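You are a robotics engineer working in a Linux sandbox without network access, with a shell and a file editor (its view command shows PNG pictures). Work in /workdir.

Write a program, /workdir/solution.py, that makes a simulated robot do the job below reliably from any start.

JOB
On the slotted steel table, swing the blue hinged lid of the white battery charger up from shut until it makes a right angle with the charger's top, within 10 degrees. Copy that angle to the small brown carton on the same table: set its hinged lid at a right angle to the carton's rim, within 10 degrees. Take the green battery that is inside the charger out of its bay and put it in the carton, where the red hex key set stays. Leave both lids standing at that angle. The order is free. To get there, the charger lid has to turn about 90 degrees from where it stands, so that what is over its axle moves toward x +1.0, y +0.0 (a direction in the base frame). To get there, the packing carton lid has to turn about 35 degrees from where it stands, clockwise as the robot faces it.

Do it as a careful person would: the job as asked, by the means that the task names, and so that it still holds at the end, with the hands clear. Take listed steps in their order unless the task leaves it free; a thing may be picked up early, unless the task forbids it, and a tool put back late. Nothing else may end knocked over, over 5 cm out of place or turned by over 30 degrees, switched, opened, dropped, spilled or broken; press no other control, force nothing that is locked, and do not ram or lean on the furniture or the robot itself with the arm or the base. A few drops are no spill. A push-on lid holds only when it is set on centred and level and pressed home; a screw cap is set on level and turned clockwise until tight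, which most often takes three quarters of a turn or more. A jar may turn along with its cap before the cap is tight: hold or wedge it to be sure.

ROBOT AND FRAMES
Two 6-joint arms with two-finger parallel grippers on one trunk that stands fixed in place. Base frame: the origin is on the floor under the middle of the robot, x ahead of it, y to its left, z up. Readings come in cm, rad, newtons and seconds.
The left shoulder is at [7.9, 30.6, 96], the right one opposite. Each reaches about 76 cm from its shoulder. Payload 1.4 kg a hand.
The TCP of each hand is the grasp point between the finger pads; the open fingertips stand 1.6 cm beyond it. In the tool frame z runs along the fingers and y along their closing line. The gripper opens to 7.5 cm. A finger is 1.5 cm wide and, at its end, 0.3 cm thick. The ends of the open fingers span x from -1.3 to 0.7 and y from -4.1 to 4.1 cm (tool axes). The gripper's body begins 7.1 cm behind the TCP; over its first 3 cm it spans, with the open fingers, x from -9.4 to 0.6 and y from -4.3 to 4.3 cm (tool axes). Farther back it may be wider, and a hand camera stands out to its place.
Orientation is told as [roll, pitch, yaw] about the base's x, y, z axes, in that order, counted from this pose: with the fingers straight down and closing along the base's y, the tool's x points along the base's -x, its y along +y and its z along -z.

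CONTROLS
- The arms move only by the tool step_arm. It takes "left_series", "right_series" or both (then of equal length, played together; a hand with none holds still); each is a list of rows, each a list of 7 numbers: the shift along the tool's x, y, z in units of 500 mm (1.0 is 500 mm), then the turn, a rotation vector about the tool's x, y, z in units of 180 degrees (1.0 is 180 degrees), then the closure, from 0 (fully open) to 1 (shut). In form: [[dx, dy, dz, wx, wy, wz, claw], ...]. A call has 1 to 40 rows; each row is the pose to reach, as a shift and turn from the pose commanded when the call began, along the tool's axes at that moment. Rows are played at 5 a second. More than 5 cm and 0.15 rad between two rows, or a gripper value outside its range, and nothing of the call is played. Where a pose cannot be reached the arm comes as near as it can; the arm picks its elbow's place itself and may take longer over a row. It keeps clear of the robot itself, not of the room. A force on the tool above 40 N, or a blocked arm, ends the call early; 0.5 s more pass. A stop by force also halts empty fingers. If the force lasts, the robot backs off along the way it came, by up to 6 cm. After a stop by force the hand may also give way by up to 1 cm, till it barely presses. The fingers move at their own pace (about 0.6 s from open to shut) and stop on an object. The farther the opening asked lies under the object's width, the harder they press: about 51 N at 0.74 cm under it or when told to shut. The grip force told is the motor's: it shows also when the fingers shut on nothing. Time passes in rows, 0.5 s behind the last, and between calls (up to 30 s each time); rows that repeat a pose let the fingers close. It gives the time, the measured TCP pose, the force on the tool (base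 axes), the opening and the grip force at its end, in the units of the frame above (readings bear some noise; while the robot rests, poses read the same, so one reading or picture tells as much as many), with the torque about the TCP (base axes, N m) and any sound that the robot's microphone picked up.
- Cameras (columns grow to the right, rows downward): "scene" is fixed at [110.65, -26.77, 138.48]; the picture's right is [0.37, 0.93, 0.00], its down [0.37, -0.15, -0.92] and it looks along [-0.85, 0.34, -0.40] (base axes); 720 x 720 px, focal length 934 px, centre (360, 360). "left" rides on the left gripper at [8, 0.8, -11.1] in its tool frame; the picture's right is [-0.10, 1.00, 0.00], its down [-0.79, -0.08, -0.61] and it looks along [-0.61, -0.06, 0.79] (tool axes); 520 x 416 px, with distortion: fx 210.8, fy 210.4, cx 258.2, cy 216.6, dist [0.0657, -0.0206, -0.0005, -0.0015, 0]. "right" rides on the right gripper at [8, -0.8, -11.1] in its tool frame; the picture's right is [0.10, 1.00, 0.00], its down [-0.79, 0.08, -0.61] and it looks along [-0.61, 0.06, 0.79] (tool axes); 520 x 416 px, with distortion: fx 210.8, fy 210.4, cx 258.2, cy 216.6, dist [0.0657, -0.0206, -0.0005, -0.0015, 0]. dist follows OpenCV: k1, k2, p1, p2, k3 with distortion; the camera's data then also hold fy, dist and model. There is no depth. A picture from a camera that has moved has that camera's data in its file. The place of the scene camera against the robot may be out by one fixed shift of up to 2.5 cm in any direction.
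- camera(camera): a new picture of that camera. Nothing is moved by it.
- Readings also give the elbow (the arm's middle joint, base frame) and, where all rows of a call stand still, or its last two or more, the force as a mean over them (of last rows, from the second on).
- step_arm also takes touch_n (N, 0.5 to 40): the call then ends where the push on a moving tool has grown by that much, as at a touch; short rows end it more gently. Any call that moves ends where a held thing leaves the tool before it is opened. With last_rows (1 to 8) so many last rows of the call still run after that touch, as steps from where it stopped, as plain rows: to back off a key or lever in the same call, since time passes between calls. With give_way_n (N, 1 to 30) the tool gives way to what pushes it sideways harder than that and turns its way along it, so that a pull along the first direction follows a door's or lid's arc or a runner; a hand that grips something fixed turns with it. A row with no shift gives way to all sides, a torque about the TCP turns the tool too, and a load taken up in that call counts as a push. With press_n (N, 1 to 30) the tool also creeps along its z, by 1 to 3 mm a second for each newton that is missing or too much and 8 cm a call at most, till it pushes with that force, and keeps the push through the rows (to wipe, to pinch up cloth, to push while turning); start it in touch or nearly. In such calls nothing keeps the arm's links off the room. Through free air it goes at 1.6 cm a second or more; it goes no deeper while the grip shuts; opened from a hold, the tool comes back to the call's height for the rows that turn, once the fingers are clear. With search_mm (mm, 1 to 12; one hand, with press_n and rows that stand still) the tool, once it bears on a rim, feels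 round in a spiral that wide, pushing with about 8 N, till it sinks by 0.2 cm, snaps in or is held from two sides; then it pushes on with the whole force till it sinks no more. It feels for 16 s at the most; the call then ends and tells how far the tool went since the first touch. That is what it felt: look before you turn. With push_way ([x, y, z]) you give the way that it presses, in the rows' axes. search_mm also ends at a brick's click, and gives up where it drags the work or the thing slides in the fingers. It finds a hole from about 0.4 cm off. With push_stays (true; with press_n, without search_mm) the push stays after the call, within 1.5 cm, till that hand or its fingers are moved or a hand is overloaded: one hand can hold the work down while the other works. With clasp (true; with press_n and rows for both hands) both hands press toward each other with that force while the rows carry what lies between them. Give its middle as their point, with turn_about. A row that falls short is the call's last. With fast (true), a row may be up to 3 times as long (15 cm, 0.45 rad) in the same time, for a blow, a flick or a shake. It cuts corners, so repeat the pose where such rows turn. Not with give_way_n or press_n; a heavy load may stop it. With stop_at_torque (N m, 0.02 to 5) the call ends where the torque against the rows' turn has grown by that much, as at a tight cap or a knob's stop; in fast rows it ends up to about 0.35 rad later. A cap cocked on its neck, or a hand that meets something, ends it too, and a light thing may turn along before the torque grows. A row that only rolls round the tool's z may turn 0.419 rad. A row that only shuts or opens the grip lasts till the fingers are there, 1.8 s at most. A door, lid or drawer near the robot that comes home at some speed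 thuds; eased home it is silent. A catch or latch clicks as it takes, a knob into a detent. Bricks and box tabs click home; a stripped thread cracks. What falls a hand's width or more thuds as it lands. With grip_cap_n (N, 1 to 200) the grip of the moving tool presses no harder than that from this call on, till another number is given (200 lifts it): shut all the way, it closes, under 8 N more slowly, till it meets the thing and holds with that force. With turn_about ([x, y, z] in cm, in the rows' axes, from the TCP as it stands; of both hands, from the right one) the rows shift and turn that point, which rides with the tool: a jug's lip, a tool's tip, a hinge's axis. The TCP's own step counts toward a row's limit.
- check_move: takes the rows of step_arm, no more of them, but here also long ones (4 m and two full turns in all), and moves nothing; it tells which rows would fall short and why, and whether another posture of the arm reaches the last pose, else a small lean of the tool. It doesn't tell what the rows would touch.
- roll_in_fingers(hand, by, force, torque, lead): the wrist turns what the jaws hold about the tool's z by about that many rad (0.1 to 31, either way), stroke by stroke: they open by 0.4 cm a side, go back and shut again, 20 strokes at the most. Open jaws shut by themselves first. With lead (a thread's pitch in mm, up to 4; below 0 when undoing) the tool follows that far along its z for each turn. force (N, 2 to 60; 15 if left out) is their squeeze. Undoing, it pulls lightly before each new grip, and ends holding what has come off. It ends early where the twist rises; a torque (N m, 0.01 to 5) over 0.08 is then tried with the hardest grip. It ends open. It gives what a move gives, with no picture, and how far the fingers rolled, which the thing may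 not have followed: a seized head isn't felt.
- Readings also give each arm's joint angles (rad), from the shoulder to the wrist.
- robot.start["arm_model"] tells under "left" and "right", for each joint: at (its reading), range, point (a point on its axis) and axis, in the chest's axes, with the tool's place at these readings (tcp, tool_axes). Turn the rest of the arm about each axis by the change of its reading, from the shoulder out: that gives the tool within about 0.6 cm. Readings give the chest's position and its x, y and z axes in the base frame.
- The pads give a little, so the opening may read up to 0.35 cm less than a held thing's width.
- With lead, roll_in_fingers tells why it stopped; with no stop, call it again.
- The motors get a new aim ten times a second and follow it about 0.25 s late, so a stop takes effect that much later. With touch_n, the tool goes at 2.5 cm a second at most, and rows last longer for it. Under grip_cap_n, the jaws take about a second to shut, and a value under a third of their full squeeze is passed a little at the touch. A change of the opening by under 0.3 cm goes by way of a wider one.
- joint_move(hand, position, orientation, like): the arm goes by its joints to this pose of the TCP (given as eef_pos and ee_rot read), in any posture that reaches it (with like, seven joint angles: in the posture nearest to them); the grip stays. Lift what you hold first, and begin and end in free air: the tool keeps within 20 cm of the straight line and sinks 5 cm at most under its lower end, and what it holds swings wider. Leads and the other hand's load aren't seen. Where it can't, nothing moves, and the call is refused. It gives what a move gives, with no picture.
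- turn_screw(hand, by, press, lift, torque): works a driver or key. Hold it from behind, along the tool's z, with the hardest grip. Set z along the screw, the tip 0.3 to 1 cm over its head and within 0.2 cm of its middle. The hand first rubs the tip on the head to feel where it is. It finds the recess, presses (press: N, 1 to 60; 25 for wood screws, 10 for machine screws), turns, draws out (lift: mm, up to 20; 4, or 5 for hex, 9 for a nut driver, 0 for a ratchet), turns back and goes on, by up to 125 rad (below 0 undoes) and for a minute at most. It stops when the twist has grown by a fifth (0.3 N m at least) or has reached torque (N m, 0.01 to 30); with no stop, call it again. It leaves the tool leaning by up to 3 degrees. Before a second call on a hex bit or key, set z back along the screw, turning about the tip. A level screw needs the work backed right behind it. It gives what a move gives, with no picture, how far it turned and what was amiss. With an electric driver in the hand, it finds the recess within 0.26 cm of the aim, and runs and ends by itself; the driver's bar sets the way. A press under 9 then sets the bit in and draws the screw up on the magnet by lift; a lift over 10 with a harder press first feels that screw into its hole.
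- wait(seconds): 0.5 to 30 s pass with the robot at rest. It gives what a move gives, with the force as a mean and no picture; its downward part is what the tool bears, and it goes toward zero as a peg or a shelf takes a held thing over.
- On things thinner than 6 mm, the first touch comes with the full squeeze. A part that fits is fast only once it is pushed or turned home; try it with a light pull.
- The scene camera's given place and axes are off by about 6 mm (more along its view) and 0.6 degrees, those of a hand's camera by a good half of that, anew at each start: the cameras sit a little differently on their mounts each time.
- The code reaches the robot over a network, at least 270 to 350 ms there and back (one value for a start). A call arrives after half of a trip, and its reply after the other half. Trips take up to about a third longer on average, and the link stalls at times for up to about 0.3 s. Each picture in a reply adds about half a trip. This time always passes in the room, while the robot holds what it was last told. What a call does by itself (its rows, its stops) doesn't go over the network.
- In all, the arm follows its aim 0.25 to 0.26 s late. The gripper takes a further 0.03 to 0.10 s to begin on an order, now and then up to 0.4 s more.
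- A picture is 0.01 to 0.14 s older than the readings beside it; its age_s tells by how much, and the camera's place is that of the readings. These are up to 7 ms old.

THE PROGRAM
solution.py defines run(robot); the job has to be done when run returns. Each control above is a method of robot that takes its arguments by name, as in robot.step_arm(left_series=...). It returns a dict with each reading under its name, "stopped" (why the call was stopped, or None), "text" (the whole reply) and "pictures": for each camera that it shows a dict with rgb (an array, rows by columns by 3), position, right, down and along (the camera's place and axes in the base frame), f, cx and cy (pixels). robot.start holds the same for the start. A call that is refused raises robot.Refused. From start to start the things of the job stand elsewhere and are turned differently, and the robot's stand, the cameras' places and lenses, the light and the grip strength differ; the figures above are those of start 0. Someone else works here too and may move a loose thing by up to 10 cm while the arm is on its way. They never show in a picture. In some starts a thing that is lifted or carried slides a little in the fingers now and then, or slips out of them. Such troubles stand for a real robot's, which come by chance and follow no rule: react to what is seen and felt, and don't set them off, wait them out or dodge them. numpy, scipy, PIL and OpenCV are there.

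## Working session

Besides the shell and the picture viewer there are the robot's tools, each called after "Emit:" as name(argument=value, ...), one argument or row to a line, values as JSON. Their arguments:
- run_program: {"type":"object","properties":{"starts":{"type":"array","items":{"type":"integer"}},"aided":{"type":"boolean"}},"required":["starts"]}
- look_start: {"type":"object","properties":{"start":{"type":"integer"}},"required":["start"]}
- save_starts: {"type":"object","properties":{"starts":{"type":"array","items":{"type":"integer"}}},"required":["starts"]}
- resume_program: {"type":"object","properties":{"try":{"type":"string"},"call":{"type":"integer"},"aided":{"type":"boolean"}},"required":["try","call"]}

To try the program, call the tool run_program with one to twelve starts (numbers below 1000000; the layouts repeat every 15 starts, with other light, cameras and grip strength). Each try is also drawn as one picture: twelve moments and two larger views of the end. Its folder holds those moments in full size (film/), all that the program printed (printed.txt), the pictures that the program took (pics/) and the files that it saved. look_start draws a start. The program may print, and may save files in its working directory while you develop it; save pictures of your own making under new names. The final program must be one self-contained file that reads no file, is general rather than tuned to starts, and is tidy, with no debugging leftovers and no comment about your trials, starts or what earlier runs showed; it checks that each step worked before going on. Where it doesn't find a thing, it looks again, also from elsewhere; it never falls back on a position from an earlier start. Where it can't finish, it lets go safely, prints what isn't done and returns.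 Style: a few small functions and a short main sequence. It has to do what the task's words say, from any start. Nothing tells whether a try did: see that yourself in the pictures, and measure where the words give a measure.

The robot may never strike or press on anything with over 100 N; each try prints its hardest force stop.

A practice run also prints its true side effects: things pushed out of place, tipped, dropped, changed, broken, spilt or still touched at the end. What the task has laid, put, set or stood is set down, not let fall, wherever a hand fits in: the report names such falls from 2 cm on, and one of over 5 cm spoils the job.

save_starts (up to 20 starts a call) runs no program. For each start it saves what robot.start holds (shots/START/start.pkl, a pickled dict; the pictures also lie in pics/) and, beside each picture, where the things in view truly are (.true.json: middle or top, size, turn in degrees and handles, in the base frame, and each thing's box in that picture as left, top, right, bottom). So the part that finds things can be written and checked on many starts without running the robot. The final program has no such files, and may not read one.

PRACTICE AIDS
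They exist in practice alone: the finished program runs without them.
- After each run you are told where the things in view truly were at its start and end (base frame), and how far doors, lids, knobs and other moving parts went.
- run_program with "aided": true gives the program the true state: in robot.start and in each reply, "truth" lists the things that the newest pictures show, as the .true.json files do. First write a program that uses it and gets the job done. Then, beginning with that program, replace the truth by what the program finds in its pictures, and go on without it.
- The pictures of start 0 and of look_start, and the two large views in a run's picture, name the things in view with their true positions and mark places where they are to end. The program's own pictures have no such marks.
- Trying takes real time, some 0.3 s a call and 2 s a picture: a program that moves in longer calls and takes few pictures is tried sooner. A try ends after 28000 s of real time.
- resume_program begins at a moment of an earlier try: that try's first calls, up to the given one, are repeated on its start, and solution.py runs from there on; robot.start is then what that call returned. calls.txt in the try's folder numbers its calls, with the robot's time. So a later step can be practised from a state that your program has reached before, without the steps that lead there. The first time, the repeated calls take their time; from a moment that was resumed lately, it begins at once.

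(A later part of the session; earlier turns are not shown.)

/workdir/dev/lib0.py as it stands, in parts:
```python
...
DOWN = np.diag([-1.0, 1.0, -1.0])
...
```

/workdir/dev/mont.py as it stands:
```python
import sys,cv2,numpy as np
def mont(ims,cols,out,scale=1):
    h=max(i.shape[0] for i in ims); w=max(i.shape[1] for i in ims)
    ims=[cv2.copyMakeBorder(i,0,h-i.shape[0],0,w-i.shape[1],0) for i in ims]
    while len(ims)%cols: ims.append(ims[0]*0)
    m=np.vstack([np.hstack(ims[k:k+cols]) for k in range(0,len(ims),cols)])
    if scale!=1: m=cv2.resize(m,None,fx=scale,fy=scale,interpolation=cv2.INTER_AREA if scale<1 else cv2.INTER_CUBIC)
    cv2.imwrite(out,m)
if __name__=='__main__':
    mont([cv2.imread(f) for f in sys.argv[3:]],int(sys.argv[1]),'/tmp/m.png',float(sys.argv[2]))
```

View /tmp/m.png

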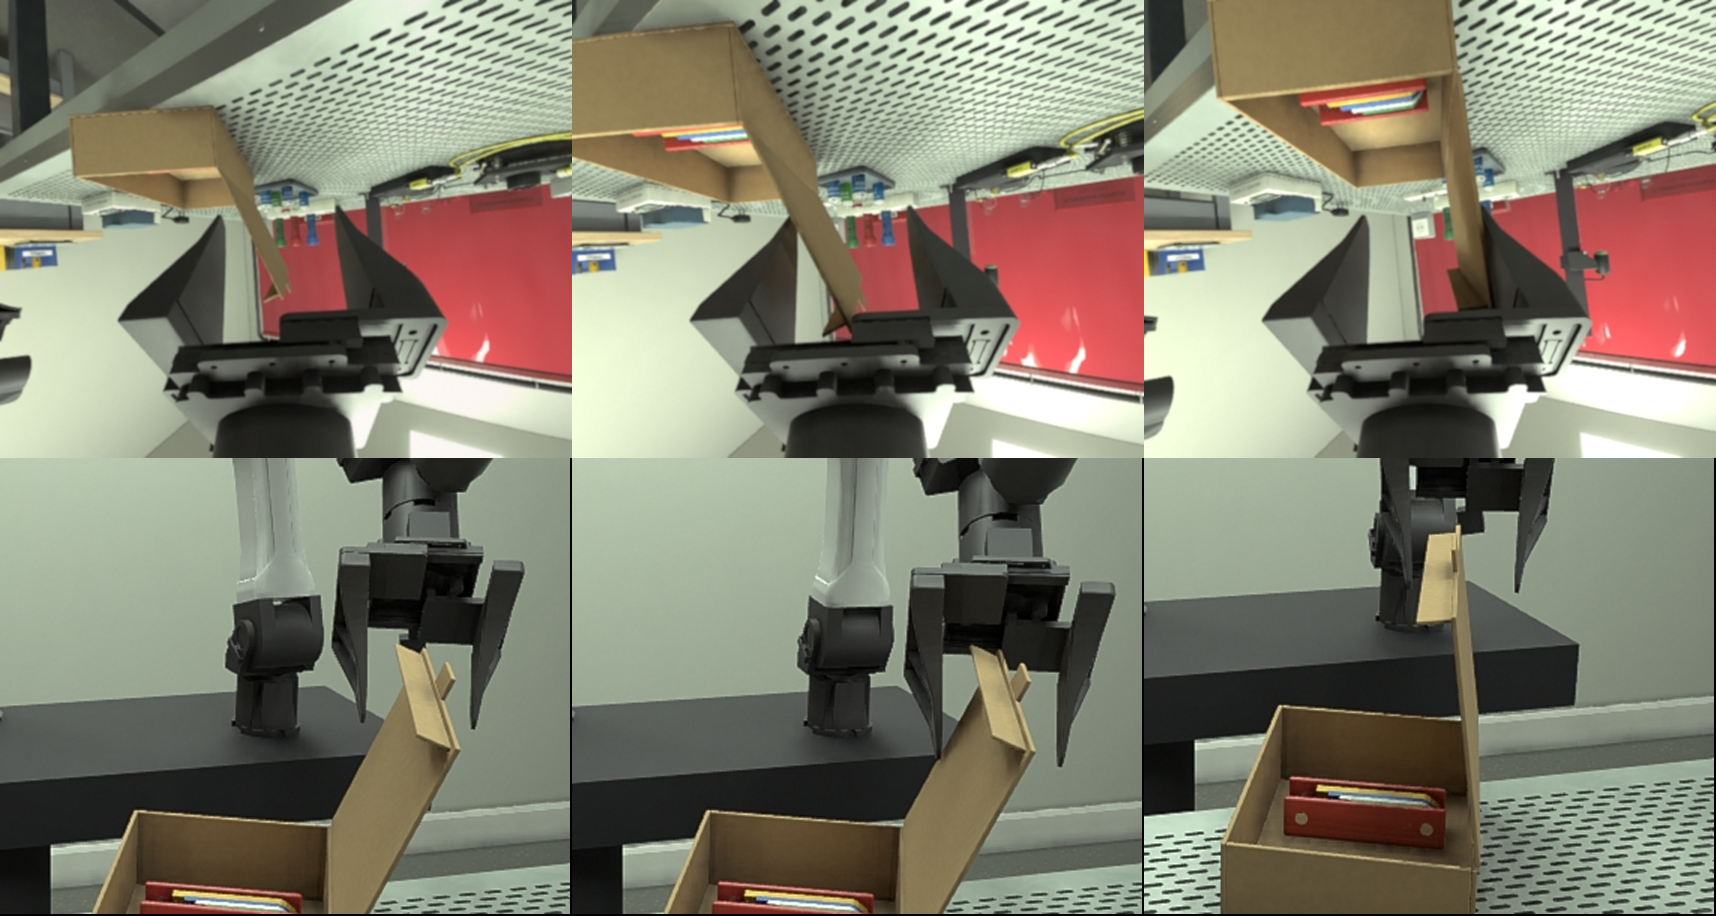

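Emit:
save_starts(
  starts=[15,16,17,18,19,20,21,22,23,24,25,26,27,28,29,30,31,32,33,34],
)

```text
shots/15: start.pkl, pics/000_scene.true.json, pics/000_right.true.json, pics/000_left.true.json
shots/16: start.pkl, pics/000_scene.true.json, pics/000_right.true.json, pics/000_left.true.json
shots/17: start.pkl, pics/000_scene.true.json, pics/000_right.true.json, pics/000_left.true.json
shots/18: start.pkl, pics/000_scene.true.json, pics/000_right.true.json, pics/000_left.true.json
shots/19: start.pkl, pics/000_scene.true.json, pics/000_right.true.json, pics/000_left.true.json
shots/20: start.pkl, pics/000_scene.true.json, pics/000_right.true.json, pics/000_left.true.json
shots/21: start.pkl, pics/000_scene.true.json, pics/000_right.true.json, pics/000_left.true.json
shots/22: start.pkl, pics/000_scene.true.json, pics/000_right.true.json, pics/000_left.true.json
shots/23: start.pkl, pics/000_scene.true.json, pics/000_right.true.json, pics/000_left.true.json
shots/24: start.pkl, pics/000_scene.true.json, pics/000_right.true.json, pics/000_left.true.json
shots/25: start.pkl, pics/000_scene.true.json, pics/000_right.true.json, pics/000_left.true.json
shots/26: start.pkl, pics/000_scene.true.json, pics/000_right.true.json, pics/000_left.true.json
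shots/27: start.pkl, pics/000_scene.true.json, pics/000_right.true.json, pics/000_left.true.json
shots/28: start.pkl, pics/000_scene.true.json, pics/000_right.true.json, pics/000_left.true.json
shots/29: start.pkl, pics/000_scene.true.json, pics/000_right.true.json, pics/000_left.true.json
shots/30: start.pkl, pics/000_scene.true.json, pics/000_right.true.json, pics/000_left.true.json
shots/31: start.pkl, pics/000_scene.true.json, pics/000_right.true.json, pics/000_left.true.json
shots/32: start.pkl, pics/000_scene.true.json, pics/000_right.true.json, pics/000_left.true.json
shots/33: start.pkl, pics/000_scene.true.json, pics/000_right.true.json, pics/000_left.true.json
shots/34: start.pkl, pics/000_scene.true.json, pics/000_right.true.json, pics/000_left.true.json
```

```bash
cd /workdir/dev; python3 - <<'E'
import pickle,json,numpy as np,cv2
np.set_printoptions(precision=2,suppress=True,linewidth=170)
for s in range(0,35):
    d=pickle.load(open(f'../shots/{s}/start.pkl','rb')); p=d['pictures']['scene']
    t={x['name']:x for x in json.load(open(f'../shots/{s}/pics/000_scene.true.json'))['things']}
    im=p['rgb'].astype(float)
    def at(name,fx,fy):
        b=t[name]['box']; x=int(b[0]+(b[2]-b[0])*fx); y=int(b[1]+(b[3]-b[1])*fy)
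        return np.median(im[y-3:y+4,x-3:x+4].reshape(-1,3),0)
    px=im[::4,::4].reshape(-1,3); m=(px.min(1)>.65*px.max(1))&(px.max(1)<250)&(px.mean(1)>110)
    w=np.median(px[m]/px[m][:,1:2],0)
    l=at('charger lid',.5,.35); c=at('packing carton',.5,.85)
    print(s,t['packing carton']['centre'],t['packing carton']['yaw'],p['position'],'w',w,'lid',l,l/w/l[1],'cart',c,c/w/c[1])
E
```

```text
0 [48.6, 13.2, 88.0] 30.0 [110.65 -26.77 138.48] w [0.89 1.   0.93] lid [124. 158. 171.] [0.88 1.   1.16] cart [64. 68. 59.] [1.05 1.   0.93]
1 [42.0, 1.8, 88.0] -19.0 [103.74 -30.66 134.08] w [0.92 1.   0.87] lid [133. 162. 165.] [0.89 1.   1.17] cart [100.  88.  60.] [1.23 1.   0.78]
2 [50.5, 17.7, 88.0] 4.0 [122.72  -6.44 130.68] w [0.94 1.   0.89] lid [102. 126. 134.] [0.86 1.   1.2 ] cart [97. 84. 59.] [1.23 1.   0.79]
3 [57.0, 3.5, 88.0] -11.0 [116.   -37.45 136.41] w [0.91 1.   0.9 ] lid [149. 182. 188.] [0.9  1.   1.15] cart [103.  91.  63.] [1.25 1.   0.77]
4 [55.3, 3.8, 88.0] -15.0 [121.28 -15.48 138.37] w [0.98 1.   0.86] lid [136. 160. 162.] [0.87 1.   1.18] cart [116.  97.  65.] [1.22 1.   0.78]
5 [48.8, -5.8, 88.0] -63.0 [105.31 -86.34 149.85] w [0.94 1.   0.86] lid [110. 137. 143.] [0.85 1.   1.21] cart [89. 77. 52.] [1.23 1.   0.78]
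6 [48.3, 5.3, 88.0] -66.0 [ 98.3  -53.81 124.86] w [0.94 1.   0.87] lid [130. 157. 160.] [0.88 1.   1.17] cart [74. 63. 41.] [1.25 1.   0.75]
7 [50.2, 1.9, 88.0] -48.0 [ 86.01 -59.35 139.57] w [0.93 1.   0.88] lid [129. 162. 169.] [0.86 1.   1.19] cart [102.  89.  60.] [1.23 1.   0.77]
8 [55.8, 10.1, 88.0] 2.0 [117.36 -27.71 137.74] w [0.97 1.   0.84] lid [119. 139. 137.] [0.89 1.   1.18] cart [114.  97.  63.] [1.22 1.   0.78]
9 [53.6, -8.0, 88.0] -6.0 [121.14   1.46 137.54] w [0.94 1.   0.88] lid [ 92. 117. 126.] [0.84 1.   1.22] cart [100.  85.  59.] [1.25 1.   0.79]
10 [53.7, 12.2, 88.0] -24.0 [112.9  -43.04 134.2 ] w [0.95 1.   0.89] lid [137. 159. 161.] [0.91 1.   1.14] cart [88. 74. 51.] [1.25 1.   0.77]
11 [49.5, 3.4, 88.0] -82.0 [ 68.81 -68.44 139.94] w [0.91 1.   0.9 ] lid [126. 163. 175.] [0.85 1.   1.19] cart [103.  92.  63.] [1.23 1.   0.76]
12 [45.2, 11.4, 88.0] -24.0 [113.09 -24.61 125.49] w [0.89 1.   0.91] lid [108. 138. 150.] [0.88 1.   1.2 ] cart [93. 84. 60.] [1.24 1.   0.79]
13 [47.3, 8.7, 88.0] -20.0 [115.91  -0.99 133.26] w [1.01 1.   0.87] lid [115. 135. 140.] [0.84 1.   1.2 ] cart [105.  84.  56.] [1.24 1.   0.77]
14 [51.4, 7.2, 88.0] -26.0 [119.99 -20.23 125.04] w [0.92 1.   0.88] lid [ 79. 101. 110.] [0.85 1.   1.23] cart [80. 70. 48.] [1.24 1.   0.78]
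15 [48.6, 13.2, 88.0] 30.0 [ 75.92 -64.17 136.13] w [0.94 1.   0.9 ] lid [112. 142. 153.] [0.84 1.   1.2 ] cart [85. 73. 52.] [1.24 1.   0.79]
16 [42.0, 1.8, 88.0] -19.0 [108.4  -24.79 127.25] w [0.95 1.   0.83] lid [110. 133. 131.] [0.87 1.   1.18] cart [97. 84. 53.] [1.21 1.   0.76]
17 [50.5, 17.7, 88.0] 4.0 [ 93.26 -55.97 136.  ] w [0.92 1.   0.88] lid [117. 146. 150.] [0.87 1.   1.16] cart [57. 52. 38.] [1.19 1.   0.83]
18 [57.0, 3.5, 88.0] -11.0 [128.74  12.44 121.23] w [0.93 1.   0.89] lid [ 95. 121. 130.] [0.84 1.   1.21] cart [88. 74. 51.] [1.28 1.   0.78]
19 [55.3, 3.8, 88.0] -15.0 [125.43  14.39 126.  ] w [0.92 1.   0.89] lid [ 92. 119. 130.] [0.84 1.   1.23] cart [87. 75. 52.] [1.26 1.   0.78]
20 [48.8, -5.8, 88.0] -63.0 [ 81.41 -61.34 140.73] w [0.94 1.   0.85] lid [123. 151. 150.] [0.86 1.   1.18] cart [100.  86.  54.] [1.23 1.   0.74]
21 [48.3, 5.3, 88.0] -66.0 [ 69.24 -70.28 132.61] w [0.93 1.   0.85] lid [115. 148. 150.] [0.84 1.   1.2 ] cart [92. 80. 51.] [1.24 1.   0.75]
22 [50.2, 1.9, 88.0] -48.0 [ 77.2  -65.53 137.94] w [0.91 1.   0.89] lid [109. 141. 151.] [0.85 1.   1.2 ] cart [92. 82. 56.] [1.23 1.   0.76]
23 [55.8, 10.1, 88.0] 2.0 [121.78 -29.16 120.8 ] w [0.82 1.   0.95] lid [ 94. 130. 147.] [0.88 1.   1.18] cart [74. 71. 53.] [1.27 1.   0.78]
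24 [53.6, -8.0, 88.0] -6.0 [103.32 -51.18 132.18] w [0.93 1.   0.87] lid [157. 188. 189.] [0.9  1.   1.15] cart [128. 114.  78.] [1.21 1.   0.78]
25 [53.7, 12.2, 88.0] -24.0 [117.56 -39.43 127.51] w [0.9  1.   0.94] lid [110. 140. 152.] [0.87 1.   1.16] cart [94. 85. 63.] [1.23 1.   0.79]
26 [49.5, 3.4, 88.0] -82.0 [ 70.54 -70.64 133.18] w [0.93 1.   0.9 ] lid [117. 152. 164.] [0.83 1.   1.2 ] cart [95. 83. 58.] [1.23 1.   0.78]
27 [45.2, 11.4, 88.0] -24.0 [ 97.5  -51.09 126.96] w [0.9 1.  0.9] lid [121. 151. 159.] [0.89 1.   1.16] cart [90. 81. 58.] [1.23 1.   0.79]
28 [47.3, 8.7, 88.0] -20.0 [118.43   1.66 122.49] w [0.94 1.   0.87] lid [105. 131. 137.] [0.85 1.   1.21] cart [83. 71. 47.] [1.24 1.   0.76]
29 [51.1, 7.5, 88.0] -23.0 [101.24 -47.13 140.02] w [0.92 1.   0.88] lid [129. 156. 159.] [0.9  1.   1.16] cart [103.  91.  63.] [1.23 1.   0.79]
30 [48.6, 13.2, 88.0] 30.0 [121.41  -3.47 120.71] w [0.93 1.   0.86] lid [104. 129. 133.] [0.87 1.   1.2 ] cart [70. 60. 39.] [1.26 1.   0.76]
31 [42.0, 1.8, 88.0] -19.0 [111.25 -76.65 145.46] w [0.99 1.   0.83] lid [140. 164. 159.] [0.86 1.   1.17] cart [130. 108.  69.] [1.22 1.   0.77]
32 [50.5, 17.7, 88.0] 4.0 [116.27 -27.91 132.51] w [0.98 1.   0.83] lid [104. 120. 116.] [0.89 1.   1.17] cart [77. 63. 39.] [1.25 1.   0.75]
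33 [57.0, 3.5, 88.0] -11.0 [126.55   1.29 134.27] w [0.93 1.   0.9 ] lid [126. 161. 171.] [0.84 1.   1.18] cart [121. 107.  75.] [1.21 1.   0.78]
34 [55.3, 3.8, 88.0] -15.0 [127.13   4.28 124.22] w [0.91 1.   0.9 ] lid [101. 133. 145.] [0.83 1.   1.22] cart [97. 86. 60.] [1.24 1.   0.78]
```

```bash
cd /workdir/dev; cat > vis0.py <<'E'
import cv2,numpy as np,pickle,json
from mont import mont
def grid(im,x,y,w,h,s,step=20,gamma=1):
    im=cv2.resize(im[y:y+h,x:x+w],None,fx=s,fy=s,interpolation=cv2.INTER_CUBIC)
    im=(255*(im/255.)**gamma).astype(np.uint8)
    for gx in range(-(-x//step)*step,x+w,step):
        X=int((gx-x+.5)*s); cv2.line(im,(X,0),(X,8),(0,255,255),1); cv2.putText(im,str(gx),(X-12,20),0,.38,(0,255,255),1)
        for gy in range(-(-y//step)*step,y+h,step):
            Y=int((gy-y+.5)*s); cv2.circle(im,(X,Y),1,(0,0,255),-1)
    for gy in range(-(-y//step)*step,y+h,step):
        Y=int((gy-y+.5)*s); cv2.putText(im,str(gy),(2,Y+4),0,.38,(0,255,255),1)
    return im
E
python3 - <<'E'
from vis0 import *
import glob
f=sorted(glob.glob('../runs/003_start5/pics/*right.png'))
mont([grid(cv2.imread(f[1]),50,170,380,246,2.2,gamma=.6),grid(cv2.imread(f[2]),50,170,380,246,2.2,gamma=.6),
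 grid(cv2.imread('../shots/5/pics/000_scene.png'),80,340,280,260,2.1,gamma=.6), grid(cv2.imread('../shots/21/pics/000_scene.png'),300,160,380,246,2.2,gamma=.6)],2,'/tmp/m.png')
E
```

```text
(no output)
```

View /tmp/m.png

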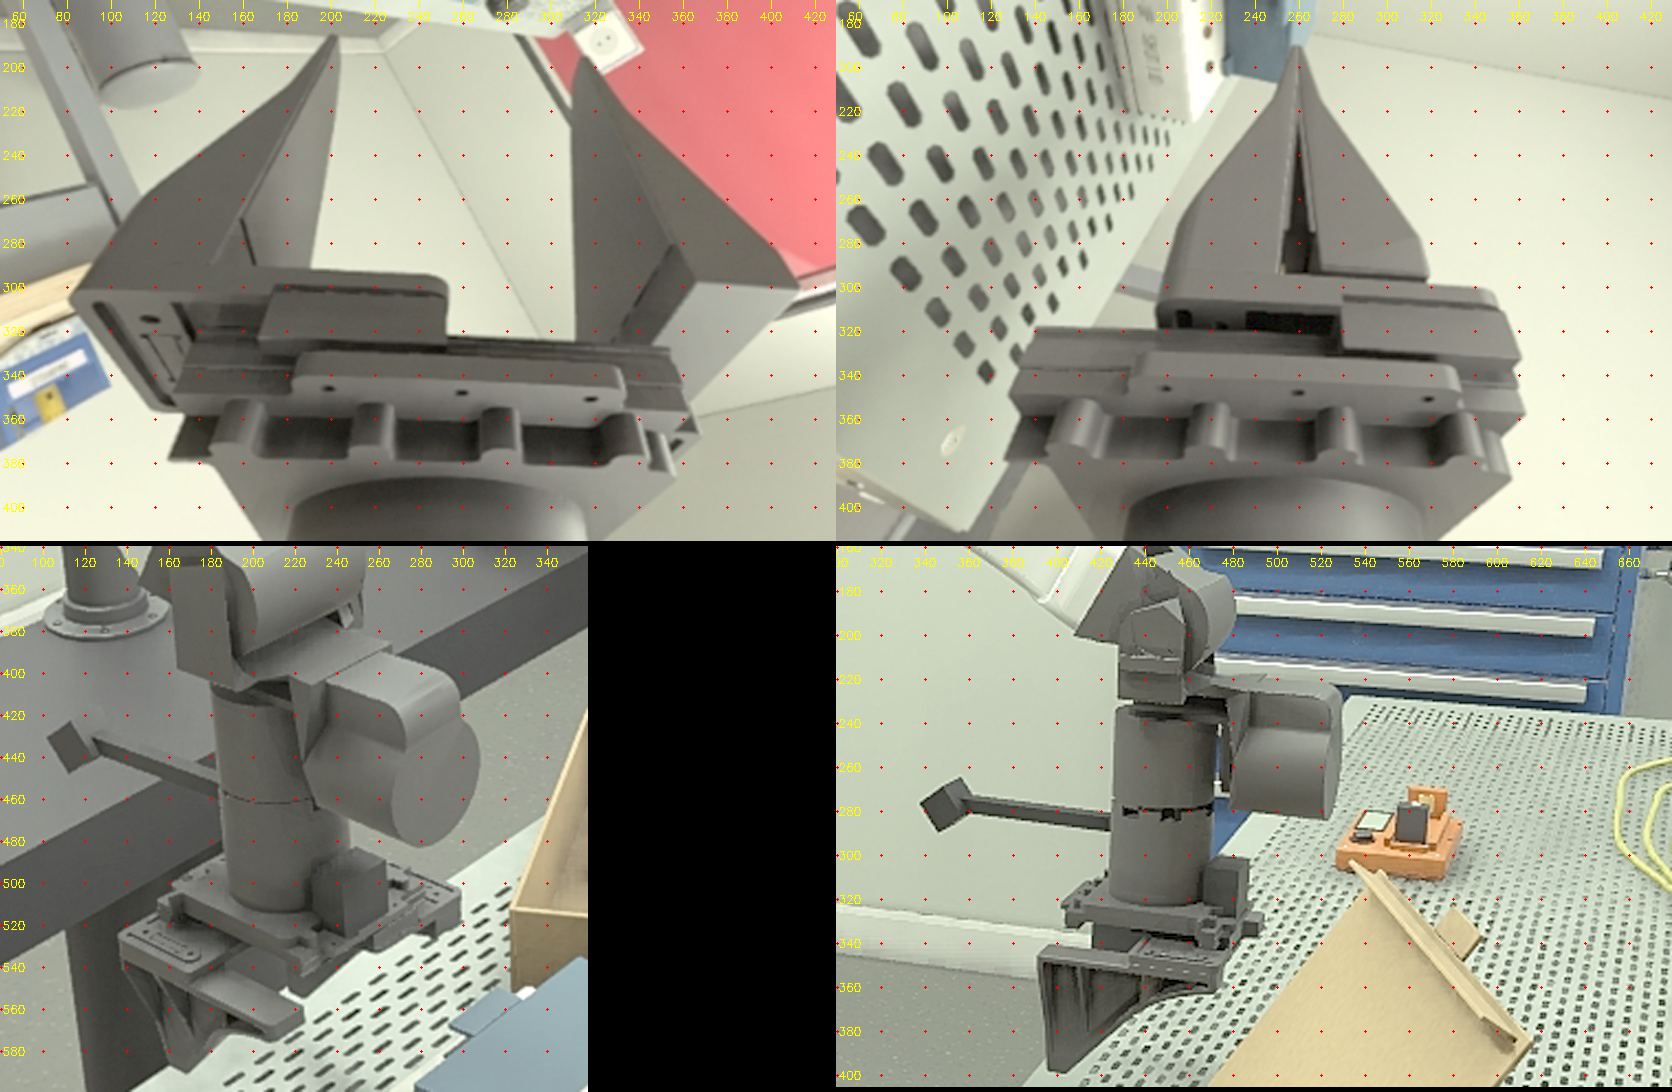

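```bash
cd /workdir/dev; python3 - <<'E'
from vis0 import *
from lib0 import *
np.set_printoptions(precision=2,suppress=True,linewidth=170)
def rays(p,px):
    K=np.array([[p['f'],0,p['cx']],[0,p.get('fy',p['f']),p['cy']],[0,0,1]])
    u=cv2.undistortPoints(np.array(px,float).reshape(-1,1,2),K,np.array(p.get('dist',np.zeros(5)))).reshape(-1,2)
    return np.c_[u,np.ones(len(u))]@np.array([p['right'],p['down'],p['along']])
def tl(st,side): return np.array(st[side+'_eef_pos']),Rot.from_euler('xyz',st[side+'_ee_rot']).as_matrix()@DOWN
st=pickle.load(open('../shots/5/start.pkl','rb')); p=st['pictures']['right']; tp,tR=tl(st,'right')
o=tR.T@(p['position']-tp); print(o)
for n,a,b,sg in[('Ltip',(201.5,185.5),(259,190),-1),('Lcorner',(81,305),(195,308),-1),('Lknee',(105,265),(205,268),-1),('Lin',(147,289),(252,292),-1),('Rtip',(315,194),(260,190),1),('Rcorner',(412,300),(319,296),1),('Rin',(366,297),(270,293),1)]:
    d=rays(p,[a,b])@tR
    t=np.linalg.lstsq(np.c_[d[0],-d[1]],[0,sg*3.755,0],rcond=None)[0]; print(n,o+t[1]*d[1])
st=pickle.load(open('../shots/21/start.pkl','rb')); p=st['pictures']['scene']; tp,tR=tl(st,'left')
o=tR.T@(p['position']-tp)
for n,px,y in[('tip+',(396,395),-4),('tip-',(409,398),-4),('mid',(425,381),-4.5),('mid2',(440,367),-5),('mid3',(455,362),-5.5),('end',(474,361),-5.8),('endtop',(475,351),-6.3),('top+',(392,347),-6.3),('cam',(350,277),.9),('caml',(337,276),.9),('camb',(347,289),.9),('camt',(356,265),.9),('boom',(424,285),0),('j5',(525,280),-2),('j5t',(527,228),-2),('cyl',(468,290),0)]:
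    d=(rays(p,[px])@tR)[0]; print(n,o+d*(y-o[1])/d[1])
for s in range(0,35,3):
  st=pickle.load(open(f'../shots/{s}/start.pkl','rb')); p=st['pictures']['right']; tp,tR=tl(st,'right'); print(tR.T@(p['position']-tp),tR.T@p['along'],p['f'],p['cx'],p['cy'],p['dist'])
E
```

```text
[  7.97  -0.75 -11.09]
Ltip [0.82 0.02 1.09]
Lcorner [ 0.49 -2.28 -7.03]
Lknee [ 0.86 -2.21 -5.55]
Lin [ 0.88 -0.28 -6.53]
Rtip [0.76 0.1  1.2 ]
Rcorner [ 0.62  2.39 -6.37]
Rin [ 0.79  0.42 -6.48]
tip+ [ 1.12 -4.   -1.43]
tip- [-0.59 -4.   -1.27]
mid [-2.76 -4.5  -4.05]
mid2 [-4.74 -5.   -6.33]
mid3 [-6.69 -5.5  -7.41]
end [-9.05 -5.8  -7.95]
endtop [-9.23 -6.3  -9.39]
top+ [ 0.92 -6.3  -8.64]
cam [  9.09   0.9  -14.71]
caml [ 10.88   0.9  -14.68]
camb [  9.52   0.9  -13.07]
camt [  8.25   0.9  -16.36]
boom [ -1.05   0.   -14.85]
j5 [-13.74  -2.   -17.18]
j5t [-13.6   -2.   -23.23]
cyl [ -6.6    0.   -14.75]
[  8.09  -0.77 -11.08] [-0.61  0.06  0.79] 210.8 258.2 216.6 [ 0.07 -0.02 -0.   -0.    0.  ]
[  7.95  -0.73 -11.08] [-0.61  0.06  0.79] 210.8 258.2 216.6 [ 0.07 -0.02 -0.   -0.    0.  ]
[  8.14  -0.79 -11.06] [-0.61  0.06  0.79] 210.8 258.2 216.6 [ 0.07 -0.02 -0.   -0.    0.  ]
[  8.14  -0.8  -11.08] [-0.61  0.06  0.79] 210.8 258.2 216.6 [ 0.07 -0.02 -0.   -0.    0.  ]
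[  8.02  -0.9  -11.13] [-0.61  0.06  0.79] 210.8 258.2 216.6 [ 0.07 -0.02 -0.   -0.    0.  ]
[  7.96  -0.86 -11.09] [-0.61  0.06  0.79] 210.8 258.2 216.6 [ 0.07 -0.02 -0.   -0.    0.  ]
[  7.97  -0.77 -11.07] [-0.61  0.06  0.79] 210.8 258.2 216.6 [ 0.07 -0.02 -0.   -0.    0.  ]
[  8.04  -0.83 -11.09] [-0.61  0.06  0.79] 210.8 258.2 216.6 [ 0.07 -0.02 -0.   -0.    0.  ]
[  7.98  -0.76 -11.08] [-0.61  0.06  0.79] 210.8 258.2 216.6 [ 0.07 -0.02 -0.   -0.    0.  ]
[  7.96  -0.87 -11.1 ] [-0.61  0.06  0.79] 210.8 258.2 216.6 [ 0.07 -0.02 -0.   -0.    0.  ]
[  8.1   -0.75 -11.12] [-0.61  0.06  0.79] 210.8 258.2 216.6 [ 0.07 -0.02 -0.   -0.    0.  ]
[  8.02  -0.73 -11.11] [-0.61  0.06  0.79] 210.8 258.2 216.6 [ 0.07 -0.02 -0.   -0.    0.  ]
```

```bash
cd /workdir/dev; cat > p_head.py <<'E'
"""Opens the charger, moves its green battery into the carton and stands both lids upright.

Lengths are in cm and angles in degrees, but for joint angles and rotation vectors (rad).
"""
import itertools

import cv2
import numpy as np
from scipy.ndimage import map_coordinates
from scipy.spatial.transform import Rotation

TABLE_Z = 85.0
UP = np.array([0.0, 0.0, 1.0])
FINGERS_DOWN = np.diag([-1.0, 1.0, -1.0])


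class Trouble(Exception):
    """A step that did not work."""


def turn(axis, degrees):
    return spin(np.radians(degrees) * np.eye(3)["xyz".index(axis)])


def spin(vector):
    return cv2.Rodrigues(np.asarray(vector, float))[0]


def spin_of(matrix):
    return Rotation.from_matrix(matrix).as_rotvec()


def attitude(yaw, tilt, roll=0.0):
    """Tool axes with the fingers raised by tilt from straight down, toward the bearing yaw."""
    return turn("z", yaw) @ turn("y", -tilt) @ FINGERS_DOWN @ turn("z", roll)


def bearing(vector):
    return np.degrees(np.arctan2(vector[1], vector[0]))


E
cat > p_see.py <<'E'
# ---------------------------------------------------------------- pictures

class View:
    """A white-balanced picture with its camera and its colour masks."""

    def __init__(self, picture, hidden=()):
        self.origin = np.array(picture["position"], float)
        self.axes = np.array([picture["right"], picture["down"], picture["along"]], float)
        f = picture["f"]
        self.lens = np.array([[f, 0, picture["cx"]], [0, picture.get("fy", f), picture["cy"]], [0, 0, 1]])
        self.dist = np.array(picture.get("dist", np.zeros(5)), float)
        rgb = picture["rgb"].astype(np.float32)
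        some = rgb[::4, ::4].reshape(-1, 3)
        pale = some[(some.min(1) > 0.65 * some.max(1)) & (some.max(1) < 250) & (some.mean(1) > 100)]
        self.rgb = rgb / np.median(pale / pale[:, 1:2], 0) if len(pale) > 100 else rgb
        log = np.log(cv2.GaussianBlur(self.rgb, (0, 0), 0.7) + 3)
        red, blue = log[..., 0] - log[..., 1], log[..., 2] - log[..., 1]
        self.masks = {
            "blue": (blue - red > 0.17) & (blue - red < 0.85) & (blue > 0.05) & (red < -0.04),
            "brown": (red > 0.11) & (red < 0.48) & (blue < -0.13) & (blue > -0.7) & (-blue > 0.72 * red),
            "red": (red > 0.55) & (blue > -0.45),
            "green": (red < -0.22) & (blue < -0.18),
            "dark": log[..., 1] < cv2.blur(log[..., 1], (9, 9)) - 0.15,
        }
        self.free = np.ones(red.shape, np.uint8)
        for corners in hidden:
            self.fill(self.free, corners, 0)
        self.free = cv2.erode(self.free, np.ones((9, 9), np.uint8))

    def project(self, points):
        p = (np.asarray(points, float) - self.origin) @ self.axes.T
        depth = np.maximum(p[..., 2], 0.3)
        x, y = p[..., 0] / depth, p[..., 1] / depth
        r2 = np.minimum(x * x + y * y, 2.6)
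        k1, k2, p1, p2, k3 = self.dist
        gain = 1 + r2 * (k1 + r2 * (k2 + r2 * k3))
        u = x * gain + 2 * p1 * x * y + p2 * (r2 + 2 * x * x)
        v = y * gain + 2 * p2 * x * y + p1 * (r2 + 2 * y * y)
        return np.stack([u, v], -1) * np.diag(self.lens)[:2] + self.lens[:2, 2] - 0.5

    def rays(self, pixels):
        flat = np.asarray(pixels, float).reshape(-1, 1, 2) + 0.5
        plain = cv2.undistortPoints(flat, self.lens, self.dist).reshape(-1, 2)
        rays = np.c_[plain, np.ones(len(plain))] @ self.axes
        return rays / np.linalg.norm(rays, axis=1, keepdims=True)

    def at_height(self, pixels, z):
        rays = self.rays(pixels)
        return self.origin + rays * ((z - self.origin[2]) / np.minimum(rays[:, 2], -0.02))[:, None]

    def fill(self, canvas, corners, value):
        """Paints the outline of a convex body."""
        pixels = np.clip(self.project(corners), -3000, 3000) * (canvas.shape[0] / self.rgb.shape[0])
        cv2.fillConvexPoly(canvas, cv2.convexHull(np.round(pixels * 8).astype(np.int32)), value, shift=3)

    def sample(self, image, pixels):
        return map_coordinates(image, [pixels[..., 1], pixels[..., 0]], output=float, order=1)

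    def blobs(self, colour, least):
        """Pixels of each patch of a colour, the largest first."""
        mask = cv2.morphologyEx(self.masks[colour] * self.free, cv2.MORPH_OPEN, np.ones((3, 3), np.uint8))
        _, labels, stats, _ = cv2.connectedComponentsWithStats(mask)
        order = 1 + np.argsort(-stats[1:, cv2.CC_STAT_AREA])
        return [np.argwhere(labels == k)[:, ::-1] for k in order[:8] if stats[k, cv2.CC_STAT_AREA] >= least]


# ---------------------------------------------------------------- things with a lid

class Lidded:
    """A box with a hinged lid. Its frame lies on the hinge, y along it; the shut lid points to -x."""

    CORNERS = np.array(list(itertools.product((0, 1), repeat=3)))
    EDGES = [(a, a | bit) for a in range(8) for bit in (1, 2, 4) if not a & bit]

    def __init__(self, shape, place, axes, angle):
        self.shape, self.place, self.axes, self.angle = shape, np.array(place, float), axes, angle
        self.colours = np.array([part[0] for part in shape["body"] + shape["lid"]] + ["none"])
        self.spans = np.array([part[1:] for part in shape["body"] + shape["lid"]], float)
        self.on_lid = np.arange(len(self.spans)) >= len(shape["body"])

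    def shifted(self, by):
        """A copy moved by (x, y, z, rotation vector, lid angle)."""
        return Lidded(self.shape, self.place + by[:3], spin(by[3:6]) @ self.axes, self.angle + by[6])

    def point(self, local, angle=0.0):
        return self.place + np.asarray(local, float) @ (self.axes @ turn("y", angle)).T

    def local(self, points):
        return (points - self.place) @ self.axes

    def part_axes(self):
        return np.where(self.on_lid[:, None, None], self.axes @ turn("y", self.angle), self.axes)

    def corners(self):
        local = self.spans[:, None, :, 0] + self.CORNERS * np.diff(self.spans)[:, None, :, 0]
        return self.place + local @ self.part_axes().transpose(0, 2, 1)

    def cast(self, origin, rays):
        """The colour that each ray meets first, and how far off."""
        axes = self.part_axes()
        start, slope = (origin - self.place) @ axes, rays @ axes
        cuts = (self.spans - start[..., None])[:, None] / (slope[..., None] + 1e-12)
        enter, leave = cuts.min(3).max(2), cuts.max(3).min(2)
        reach = np.where((enter < leave) & (enter > 0), enter, np.inf)
        return self.colours[np.where(np.isfinite(reach.min(0)), reach.argmin(0), -1)], reach.min(0)

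    def gap(self, points):
        """The least distance of any of the points from the box."""
        local = (points - self.place) @ self.part_axes()
        beyond = np.maximum(self.spans[:, None, :, 0] - local, local - self.spans[:, None, :, 1])
        return (np.linalg.norm(np.maximum(beyond, 0), axis=2) + np.minimum(beyond.max(2), 0)).min()


def outline(view, thing):
    """Points on the visible borders of the thing's colours, with their outward normals in the picture."""
    ends = thing.corners()[:, np.array(thing.EDGES)].reshape(-1, 2, 3)
    counts = np.minimum(np.linalg.norm(np.diff(view.project(ends), axis=1)[:, 0], axis=1) // 5, 60).astype(int)
    edge = np.repeat(np.arange(len(ends)), counts)
    share = np.concatenate([(np.arange(n) + 0.7) / (n + 0.4) for n in counts])
    run = ends[edge, 1] - ends[edge, 0]
    points = ends[edge, 0] + share[:, None] * run
    pixels = view.project(points)
    keep = (view.sample(view.free, pixels) > 0.9) & ((points - view.origin) @ view.axes[2] > 2)
    if keep.sum() < 10:
        raise Trouble("it is out of the picture")
    edge, run, points, pixels = edge[keep], run[keep], points[keep], pixels[keep]
    normals = (view.project(points + 0.001 * run) - pixels)[:, ::-1] * [1, -1]
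    normals /= np.linalg.norm(normals, axis=1, keepdims=True)
    far = np.linalg.norm(points - view.origin, axis=1)
    keep = thing.cast(view.origin, (points - view.origin) / far[:, None])[1] > far - 0.05
    plus, minus = (thing.cast(view.origin, view.rays(pixels + side * normals))[0] for side in (0.4, -0.4))
    flip = np.isin(plus, list(view.masks))
    keep &= flip != np.isin(minus, list(view.masks))
    normals[flip] *= -1
    colours = np.where(flip, plus, minus)
    keep &= thing.cast(view.origin, view.rays(pixels - 2.5 * normals))[0] == colours
    keep &= thing.cast(view.origin, view.rays(pixels + 2.5 * normals))[0] != colours
    return points[keep], normals[keep], colours[keep], thing.on_lid[edge[keep] // 12]


def borders(view, pixels, normals, colours, reach):
    """How far out along each normal the colour ends in the picture; nan where it does not."""
    steps = np.arange(-reach - 4, reach + 4.1, 0.5)
    line = pixels[:, None] + steps[:, None] * normals[:, None]
    rgb = np.stack([view.sample(view.rgb[..., c], line) for c in range(3)], -1)
    match = np.zeros(line.shape[:2])
    for colour in set(colours):
        match[colours == colour] = view.sample(view.masks[colour].view(np.uint8), line[colours == colour])
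    free = view.sample(view.free, line)
    k = np.arange(8, len(steps) - 8)
    contrast = np.linalg.norm(rgb[:, k + 1] - rgb[:, k - 1], axis=2)
    inside = np.maximum.reduce([match[:, k - j] for j in (2, 4, 6)])
    outside = np.mean([match[:, k + j] for j in (4, 6, 8)], axis=0)
    score = np.sqrt(contrast) * inside * (1 - outside) * np.minimum(free[:, k + 4], free[:, k - 4])
    score *= (contrast >= np.roll(contrast, 1, 1)) & (contrast > np.roll(contrast, -1, 1))
    best = 1 + np.argmax((score / (1 + (steps[k] / reach) ** 2))[:, 1:-1], axis=1)
    rows = np.arange(len(best))
    before, peak, after = (contrast[rows, best + j] for j in (-1, 0, 1))
    offsets = steps[k][best] + 0.25 * (after - before) / np.maximum(2 * peak - before - after, 1e-6)
    return np.where(score[rows, best] > 0.8, offsets, np.nan)


def snap_to(view, thing, slack, reaches=(14, 10, 7, 5, 3, 3, 2)):
    """Lays the thing's outline on the picture. Slack: how far each of its seven numbers may be off."""
    weights, total = 3 / np.array(slack, float), np.zeros(7)
    for reach in reaches:
        points, normals, colours, on_lid = outline(view, thing)
        pixels = view.project(points)
        offsets = borders(view, pixels, normals, colours, reach)
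        found = np.isfinite(offsets)
        if found.sum() < 15:
            raise Trouble("its outline is not there")
        arm = points - thing.place
        motions = [np.broadcast_to(a, arm.shape) for a in np.eye(3)] + [np.cross(a, arm) for a in np.eye(3)]
        motions.append(np.radians(np.cross(thing.axes[:, 1], arm)) * on_lid[:, None])
        slopes = np.stack([((view.project(points + 1e-4 * m) - pixels) * normals).sum(1) * 1e4 for m in motions], 1)
        a, b, step = slopes[found], offsets[found], np.zeros(7)
        for _ in range(5):
            trust = 1 / (1 + ((b - a @ step) / (0.35 * reach)) ** 2)
            step = np.linalg.solve((a.T * trust) @ a + np.diag(weights ** 2), (a.T * trust) @ b - weights ** 2 * total)
        thing, total = thing.shifted(step), total + step
    thing.support = float(np.sum(np.abs(b - a @ step) < 1.2) / len(points))
    thing.seen = len(b)
    return thing


E
cat > p_shapes.py <<'E'
CHARGER = {
    "name": "charger", "colour": "blue", "hinge": 6.7,
    "body": [("white", (-10.05, 0.45), (-6.5, 6.5), (-6.7, -3.5)),
             ("white", (-1.0, 0.4), (-5.9, 5.9), (-3.5, -0.3)),
             ("white", (-0.25, 0.25), (-5.6, 5.6), (-0.25, 0.35)),
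             ("dark", (-9.4, -7.3), (-0.3, 4.9), (-3.6, -3.45))],
    "lid": [("blue", (-6.6, 0.1), (-5.9, 5.9), (0.0, 0.25)),
            ("blue", (-6.6, -6.4), (-5.9, 5.9), (-3.45, 0.0)),
            ("blue", (-6.4, -1.1), (-5.9, -5.7), (-3.45, 0.0)),
            ("blue", (-6.4, -1.1), (5.7, 5.9), (-3.45, 0.0)),
            ("blue", (-8.2, -6.6), (-1.8, 1.8), (-0.05, 0.25)),
            ("blue", (-7.2, -6.6), (-5.6, -4.7), (-3.45, -3.2)),
            ("blue", (-7.2, -6.6), (4.7, 5.6), (-3.45, -3.2))],
}
CARTON = {
    "name": "carton", "colour": "brown", "hinge": 6.1,
    "body": [("brown", (-14.05, -0.05), (-11, 11), (-6.1, -5.8)),
             ("brown", (-14.05, -13.75), (-11, 11), (-6.1, -0.1)),
             ("brown", (-0.35, -0.05), (-11, 11), (-6.1, -0.1)),
             ("brown", (-14.05, -0.05), (-11, -10.7), (-6.1, -0.1)),
             ("brown", (-14.05, -0.05), (10.7, 11), (-6.1, -0.1))],
    "lid": [("brown", (-14.05, 0.0), (-11, 11), (-0.1, 0.2)),
            ("brown", (-13.6, -13.4), (-10.4, 10.4), (-1.9, -0.1)),
            ("brown", (-15.6, -14.05), (-1.8, 1.8), (-0.1, 0.2))],
}


E
cat > tv.py <<'E'
import pickle,json,glob,sys
exec(open('/workdir/dev/p_head.py').read()+open('/workdir/dev/p_shapes.py').read()+open('/workdir/dev/p_see.py').read())
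from mont import mont
np.set_printoptions(precision=2,suppress=True,linewidth=170)
def true_things(T):
    t={x['name']:x for x in T}; out=[]
    for sh,n in((CHARGER,'charger lid'),(CARTON,'packing carton lid')):
        if n in t:
            body=t.get({'charger lid':'battery charger'}.get(n,'packing carton'))
            yaw=body['yaw']+90 if body else bearing(t[n]['axis'])-90
            out.append(Lidded(sh,t[n]['pivot'],turn('z',yaw),t[n]['now']))
        else: out.append(None)
    return out
def draw(v,things,s=3,pad=15,crop=True):
    im=np.clip(v.rgb,0,255).astype(np.uint8)[:,:,::-1]
    im=cv2.resize(im,None,fx=s,fy=s,interpolation=cv2.INTER_CUBIC); allp=[]
    for th in things:
        try: pts,n,c,_=outline(v,th)
        except Trouble: continue
        px=v.project(pts); o=borders(v,px,n,c,3); allp.append(px)
        for p,nn,oo in zip(px,n,o):
            cv2.circle(im,tuple(np.round((p+.5)*s-.5).astype(int)),1,(0,0,255) if not abs(oo)<1.2 else (0,255,0),-1)
    if crop and allp:
        a=np.vstack(allp); lo=np.maximum(a.min(0)-pad,0)*s; hi=(a.max(0)+pad)*s
        im=im[int(lo[1]):int(hi[1]),int(lo[0]):int(hi[0])]
    return im
def fitto(im,w,h):
    k=min(w/im.shape[1],h/im.shape[0]); return cv2.resize(im,None,fx=k,fy=k,interpolation=cv2.INTER_AREA)
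def shot(s):
    return pickle.load(open(f'/workdir/shots/{s}/start.pkl','rb')),json.load(open(f'/workdir/shots/{s}/pics/000_scene.true.json'))['things']
E
python3 - <<'E'
from tv import *
import time
ims=[]
for s in range(35):
    st,T=shot(s); v=View(st['pictures']['scene']); o=[]
    for th in true_things(T):
        # align centroid
        t0=time.time()
        c=np.zeros((720,720),np.uint8)
        for k,col in zip(th.corners(),th.colours):
            if col==th.shape['colour']: v.fill(c,k,1)
        m=v.masks[th.shape['colour']].astype(np.float32)
        r=cv2.matchTemplate(cv2.copyMakeBorder(m-.3,50,50,50,50,0),c.astype(np.float32),cv2.TM_CCORR); d=np.array(np.unravel_index(r.argmax(),r.shape))[::-1]-50
        far=(th.place-v.origin)@v.axes[2]
        t2=th.shifted(np.r_[(d[0]*v.axes[0]+d[1]*v.axes[1])*far/v.lens[0,0],0,0,0,0])
        f=snap_to(v,t2,[5,5,5,.015,.015,.3,.1 if th.angle<5 else 10])
        o.append(f); print(s,th.shape['name'],f.place-th.place,np.degrees(spin_of(f.axes@th.axes.T)),round(f.angle,1),round(f.support,2),f.seen,round(time.time()-t0,2),end=' | ')
    print()
    if s in (5,11,13): ims+=[fitto(draw(v,[k],4),560,450) for k in o]
mont(ims[::2]+ims[1::2],3,'/tmp/m.png')
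E
```

```text
0 charger [1.4  0.91 2.65] [-0.05 -0.58 -0.11] 0.1 0.84 104 0.51 | 0 carton [0.94 1.18 2.3 ] [-0.41  0.08 -0.21] 125.1 0.95 290 0.51 | 
1 charger [-0.07  1.73  1.38] [0.03 0.02 0.07] 0.1 0.84 106 0.46 | 1 carton [-0.25  1.86  1.49] [-0.18 -0.04 -0.36] 124.9 0.94 335 0.57 | 
2 charger [1.84 1.29 2.95] [ 0.11 -0.17 -0.01] 0.1 0.9 83 0.43 | 2 carton [0.51 1.25 2.6 ] [0.37 0.58 0.28] 124.7 0.93 240 0.41 | 
3 charger [-0.15  0.73 -0.21] [-0.02  0.01 -0.39] 0.1 0.74 79 0.44 | 3 carton [1.01 0.15 0.77] [ 0.25 -0.43 -0.85] 124.8 0.87 324 0.49 | 
4 charger [ 0.94 -0.31  1.11] [ 0.08 -0.85  0.53] 0.1 0.98 89 0.47 | 4 carton [-0.01 -0.31  0.79] [ 0.35 -0.62  0.78] 124.4 0.93 283 0.47 | 
5 charger [1.36 1.49 0.56] [ 0.05  0.01 -0.29] 0.1 0.81 66 0.38 | 5 carton [1.75 0.74 1.25] [-0.16 -0.5  -0.07] 124.2 0.72 168 0.37 | 
6 charger [-0.65  0.22  2.08] [ 0.31  0.33 -0.69] 0.1 0.86 103 0.5 | 6 carton [-0.85  0.55  2.  ] [-0.13 -0.27 -0.  ] 124.6 0.96 257 0.44 | 
7 charger [-0.49  0.4   2.06] [0.15 0.03 0.29] 0.1 0.89 87 0.44 | 7 carton [-0.67  0.24  2.5 ] [-0.03  0.09  0.61] 125.4 0.88 261 0.48 | 
8 charger [ 1.26 -0.4   2.58] [-0.04 -0.13 -0.39] 0.1 0.89 92 0.43 | 8 carton [ 0.33 -0.1   1.73] [-0.02  0.38 -0.36] 124.7 0.93 275 0.44 | 
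9 charger [-0.24  0.52  2.  ] [-0.06 -0.02  0.1 ] 0.1 0.86 68 0.35 | 9 carton [-0.59  0.45  1.96] [ 0.3   0.01 -0.49] 124.4 0.99 219 0.42 | 
10 charger [-0.9  -1.21  1.21] [-0.05 -0.08 -0.35] 0.1 0.74 70 0.4 | 10 carton [-1.48 -1.11  0.69] [-0.44 -0.26  1.03] 125.5 0.96 265 0.38 | 
11 charger [-0.61  1.08  1.9 ] [ 0.1   0.11 -0.43] 0.1 0.84 79 0.37 | 11 carton [-0.79  1.58  1.8 ] [ 0.48 -0.2  -0.4 ] 125.1 0.78 203 0.38 | 
12 charger [ 0.52 -0.86  2.8 ] [-0.06 -0.13 -0.69] 0.1 0.98 81 0.4 | 12 carton [-0.44 -0.71  2.12] [-0.18  0.6  -0.06] 125.1 0.86 214 0.36 | 
13 charger [-0.37  0.94  1.55] [-0.01 -0.17 -0.16] 0.1 0.69 67 0.5 | 13 carton [-0.79  0.93  1.35] [0.31 0.3  0.1 ] 124.8 0.93 240 0.4 | 
14 charger [1.64 0.33 2.12] [ 0.05 -0.24 -0.15] 0.1 0.97 112 0.52 | 14 carton [0.85 0.41 1.81] [ 0.49 -0.03 -0.11] 124.8 0.96 244 0.38 | 
15 charger [ 0.03 -0.04  1.7 ] [ 0.39 -0.22 -0.14] 0.1 0.85 74 0.36 | 15 carton [-0.16 -0.67  2.19] [-0.17 -0.31 -0.02] 125.7 0.84 302 0.42 | 
16 charger [0.   0.69 1.22] [-0.19 -0.26 -0.64] 0.1 0.94 89 0.48 | 16 carton [-0.18  0.93  0.73] [-0.15 -0.23 -1.1 ] 124.9 0.92 253 0.59 | 
17 charger [ 0.55 -0.35  1.75] [ 0.11 -0.09 -0.27] 0.1 0.85 88 0.57 | 17 carton [ 0.85 -0.91  2.27] [-0.29  0.07  0.65] 125.2 0.95 254 0.54 | 
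18 charger [0.57 0.07 2.48] [-0.22 -0.18  0.97] 0.1 0.91 79 0.44 | 18 carton [-0.45 -0.26  2.23] [ 0.1   0.34 -0.12] 124.9 0.95 308 0.45 | 
19 charger [ 0.77 -0.87  1.48] [-0.27 -0.32  1.07] 0.1 0.89 78 0.4 | 19 carton [-0.08 -1.14  1.28] [ 0.14 -0.05  0.86] 125.0 0.98 291 0.44 | 
20 charger [ 0.14 -0.04  0.9 ] [ 0.11 -0.18  0.21] 0.1 0.92 74 0.37 | 20 carton [ 0.02 -0.28  1.36] [-0.17 -0.18  0.03] 125.1 0.81 216 0.43 | 
21 charger [-0.54  0.78  1.51] [ 0.21 -0.01 -0.1 ] 0.1 0.85 73 0.39 | 21 carton [-0.55  0.9   1.78] [ 0.45 -0.29 -0.45] 124.5 0.73 267 0.44 | 
22 charger [-0.94  1.41  0.99] [ 0.26 -0.14 -0.41] 0.1 0.79 80 0.39 | 22 carton [-0.7   0.79  1.66] [ 0.03 -0.83 -0.03] 124.5 0.86 262 0.43 | 
23 charger [0.59 0.08 1.36] [-0.09 -0.71 -2.21] 0.1 0.99 80 0.41 | 23 carton [0.2  0.65 0.43] [-0.5  -0.12 -0.84] 125.0 0.86 250 0.5 | 
24 charger [ 0.88 -0.1   1.34] [-0.   -0.4   0.23] 0.1 0.9 90 0.45 | 24 carton [ 0.8  -0.36  1.56] [-0.15  0.15  0.12] 124.5 0.96 311 0.62 | 
25 charger [0.93 0.26 1.43] [ 0.12 -0.26 -0.39] 0.1 0.71 70 0.46 | 25 carton [0.13 0.75 0.93] [-0.08 -0.26  0.69] 124.8 0.94 242 0.41 | 
26 charger [-0.01  0.37  1.15] [ 0.36 -0.28 -0.2 ] 0.1 0.83 77 0.37 | 26 carton [-0.14  0.93  1.11] [-0.13 -0.84 -0.08] 124.8 0.74 203 0.39 | 
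27 charger [-1.21 -0.31  0.64] [ 0.02 -0.21 -0.56] 0.1 0.81 96 0.43 | 27 carton [-1.65 -0.06  0.17] [-0.26 -0.15  0.25] 125.2 0.91 262 0.39 | 
28 charger [-0.36  0.76  1.86] [-0.27 -0.42 -0.33] 0.1 0.83 71 0.37 | 28 carton [-1.    0.67  1.28] [-0.12 -0.11  0.1 ] 125.0 0.93 237 0.38 | 
29 charger [-1.1   0.98  0.25] [ 0.06 -0.31  0.63] 0.1 0.83 95 0.45 | 29 carton [-0.78  0.65  1.19] [ 0.32 -0.12  0.12] 124.0 0.94 268 0.4 | 
30 charger [0.3  0.9  1.09] [ 0.05 -0.51 -0.27] 0.1 0.76 68 0.38 | 30 carton [-0.55  0.9   0.7 ] [ 0.12 -0.33 -0.21] 125.0 0.94 249 0.4 | 
31 charger [-0.59 -1.03  0.81] [ 0.15 -0.01 -0.09] 0.1 0.89 66 0.36 | 31 carton [-0.83 -1.13  0.93] [0.17 0.07 0.12] 124.9 0.94 218 0.49 | 
32 charger [ 1.05 -0.44  2.42] [ 0.06 -0.06  0.63] 0.1 0.84 84 0.39 | 32 carton [-0.22 -0.07  2.08] [0.18 0.23 0.8 ] 124.1 0.97 242 0.39 | 
33 charger [0.71 0.93 1.89] [ 0.06 -0.34  0.59] 0.1 0.79 76 0.49 | 33 carton [0.1  0.86 1.94] [ 0.56 -0.09 -0.19] 124.6 0.91 296 0.58 | 
34 charger [0.42 1.23 2.83] [ 0.08  0.17 -0.04] 0.1 0.85 78 0.39 | 34 carton [-0.45  1.04  2.75] [ 0.51  0.85 -0.07] 124.8 0.95 281 0.42 | 
```

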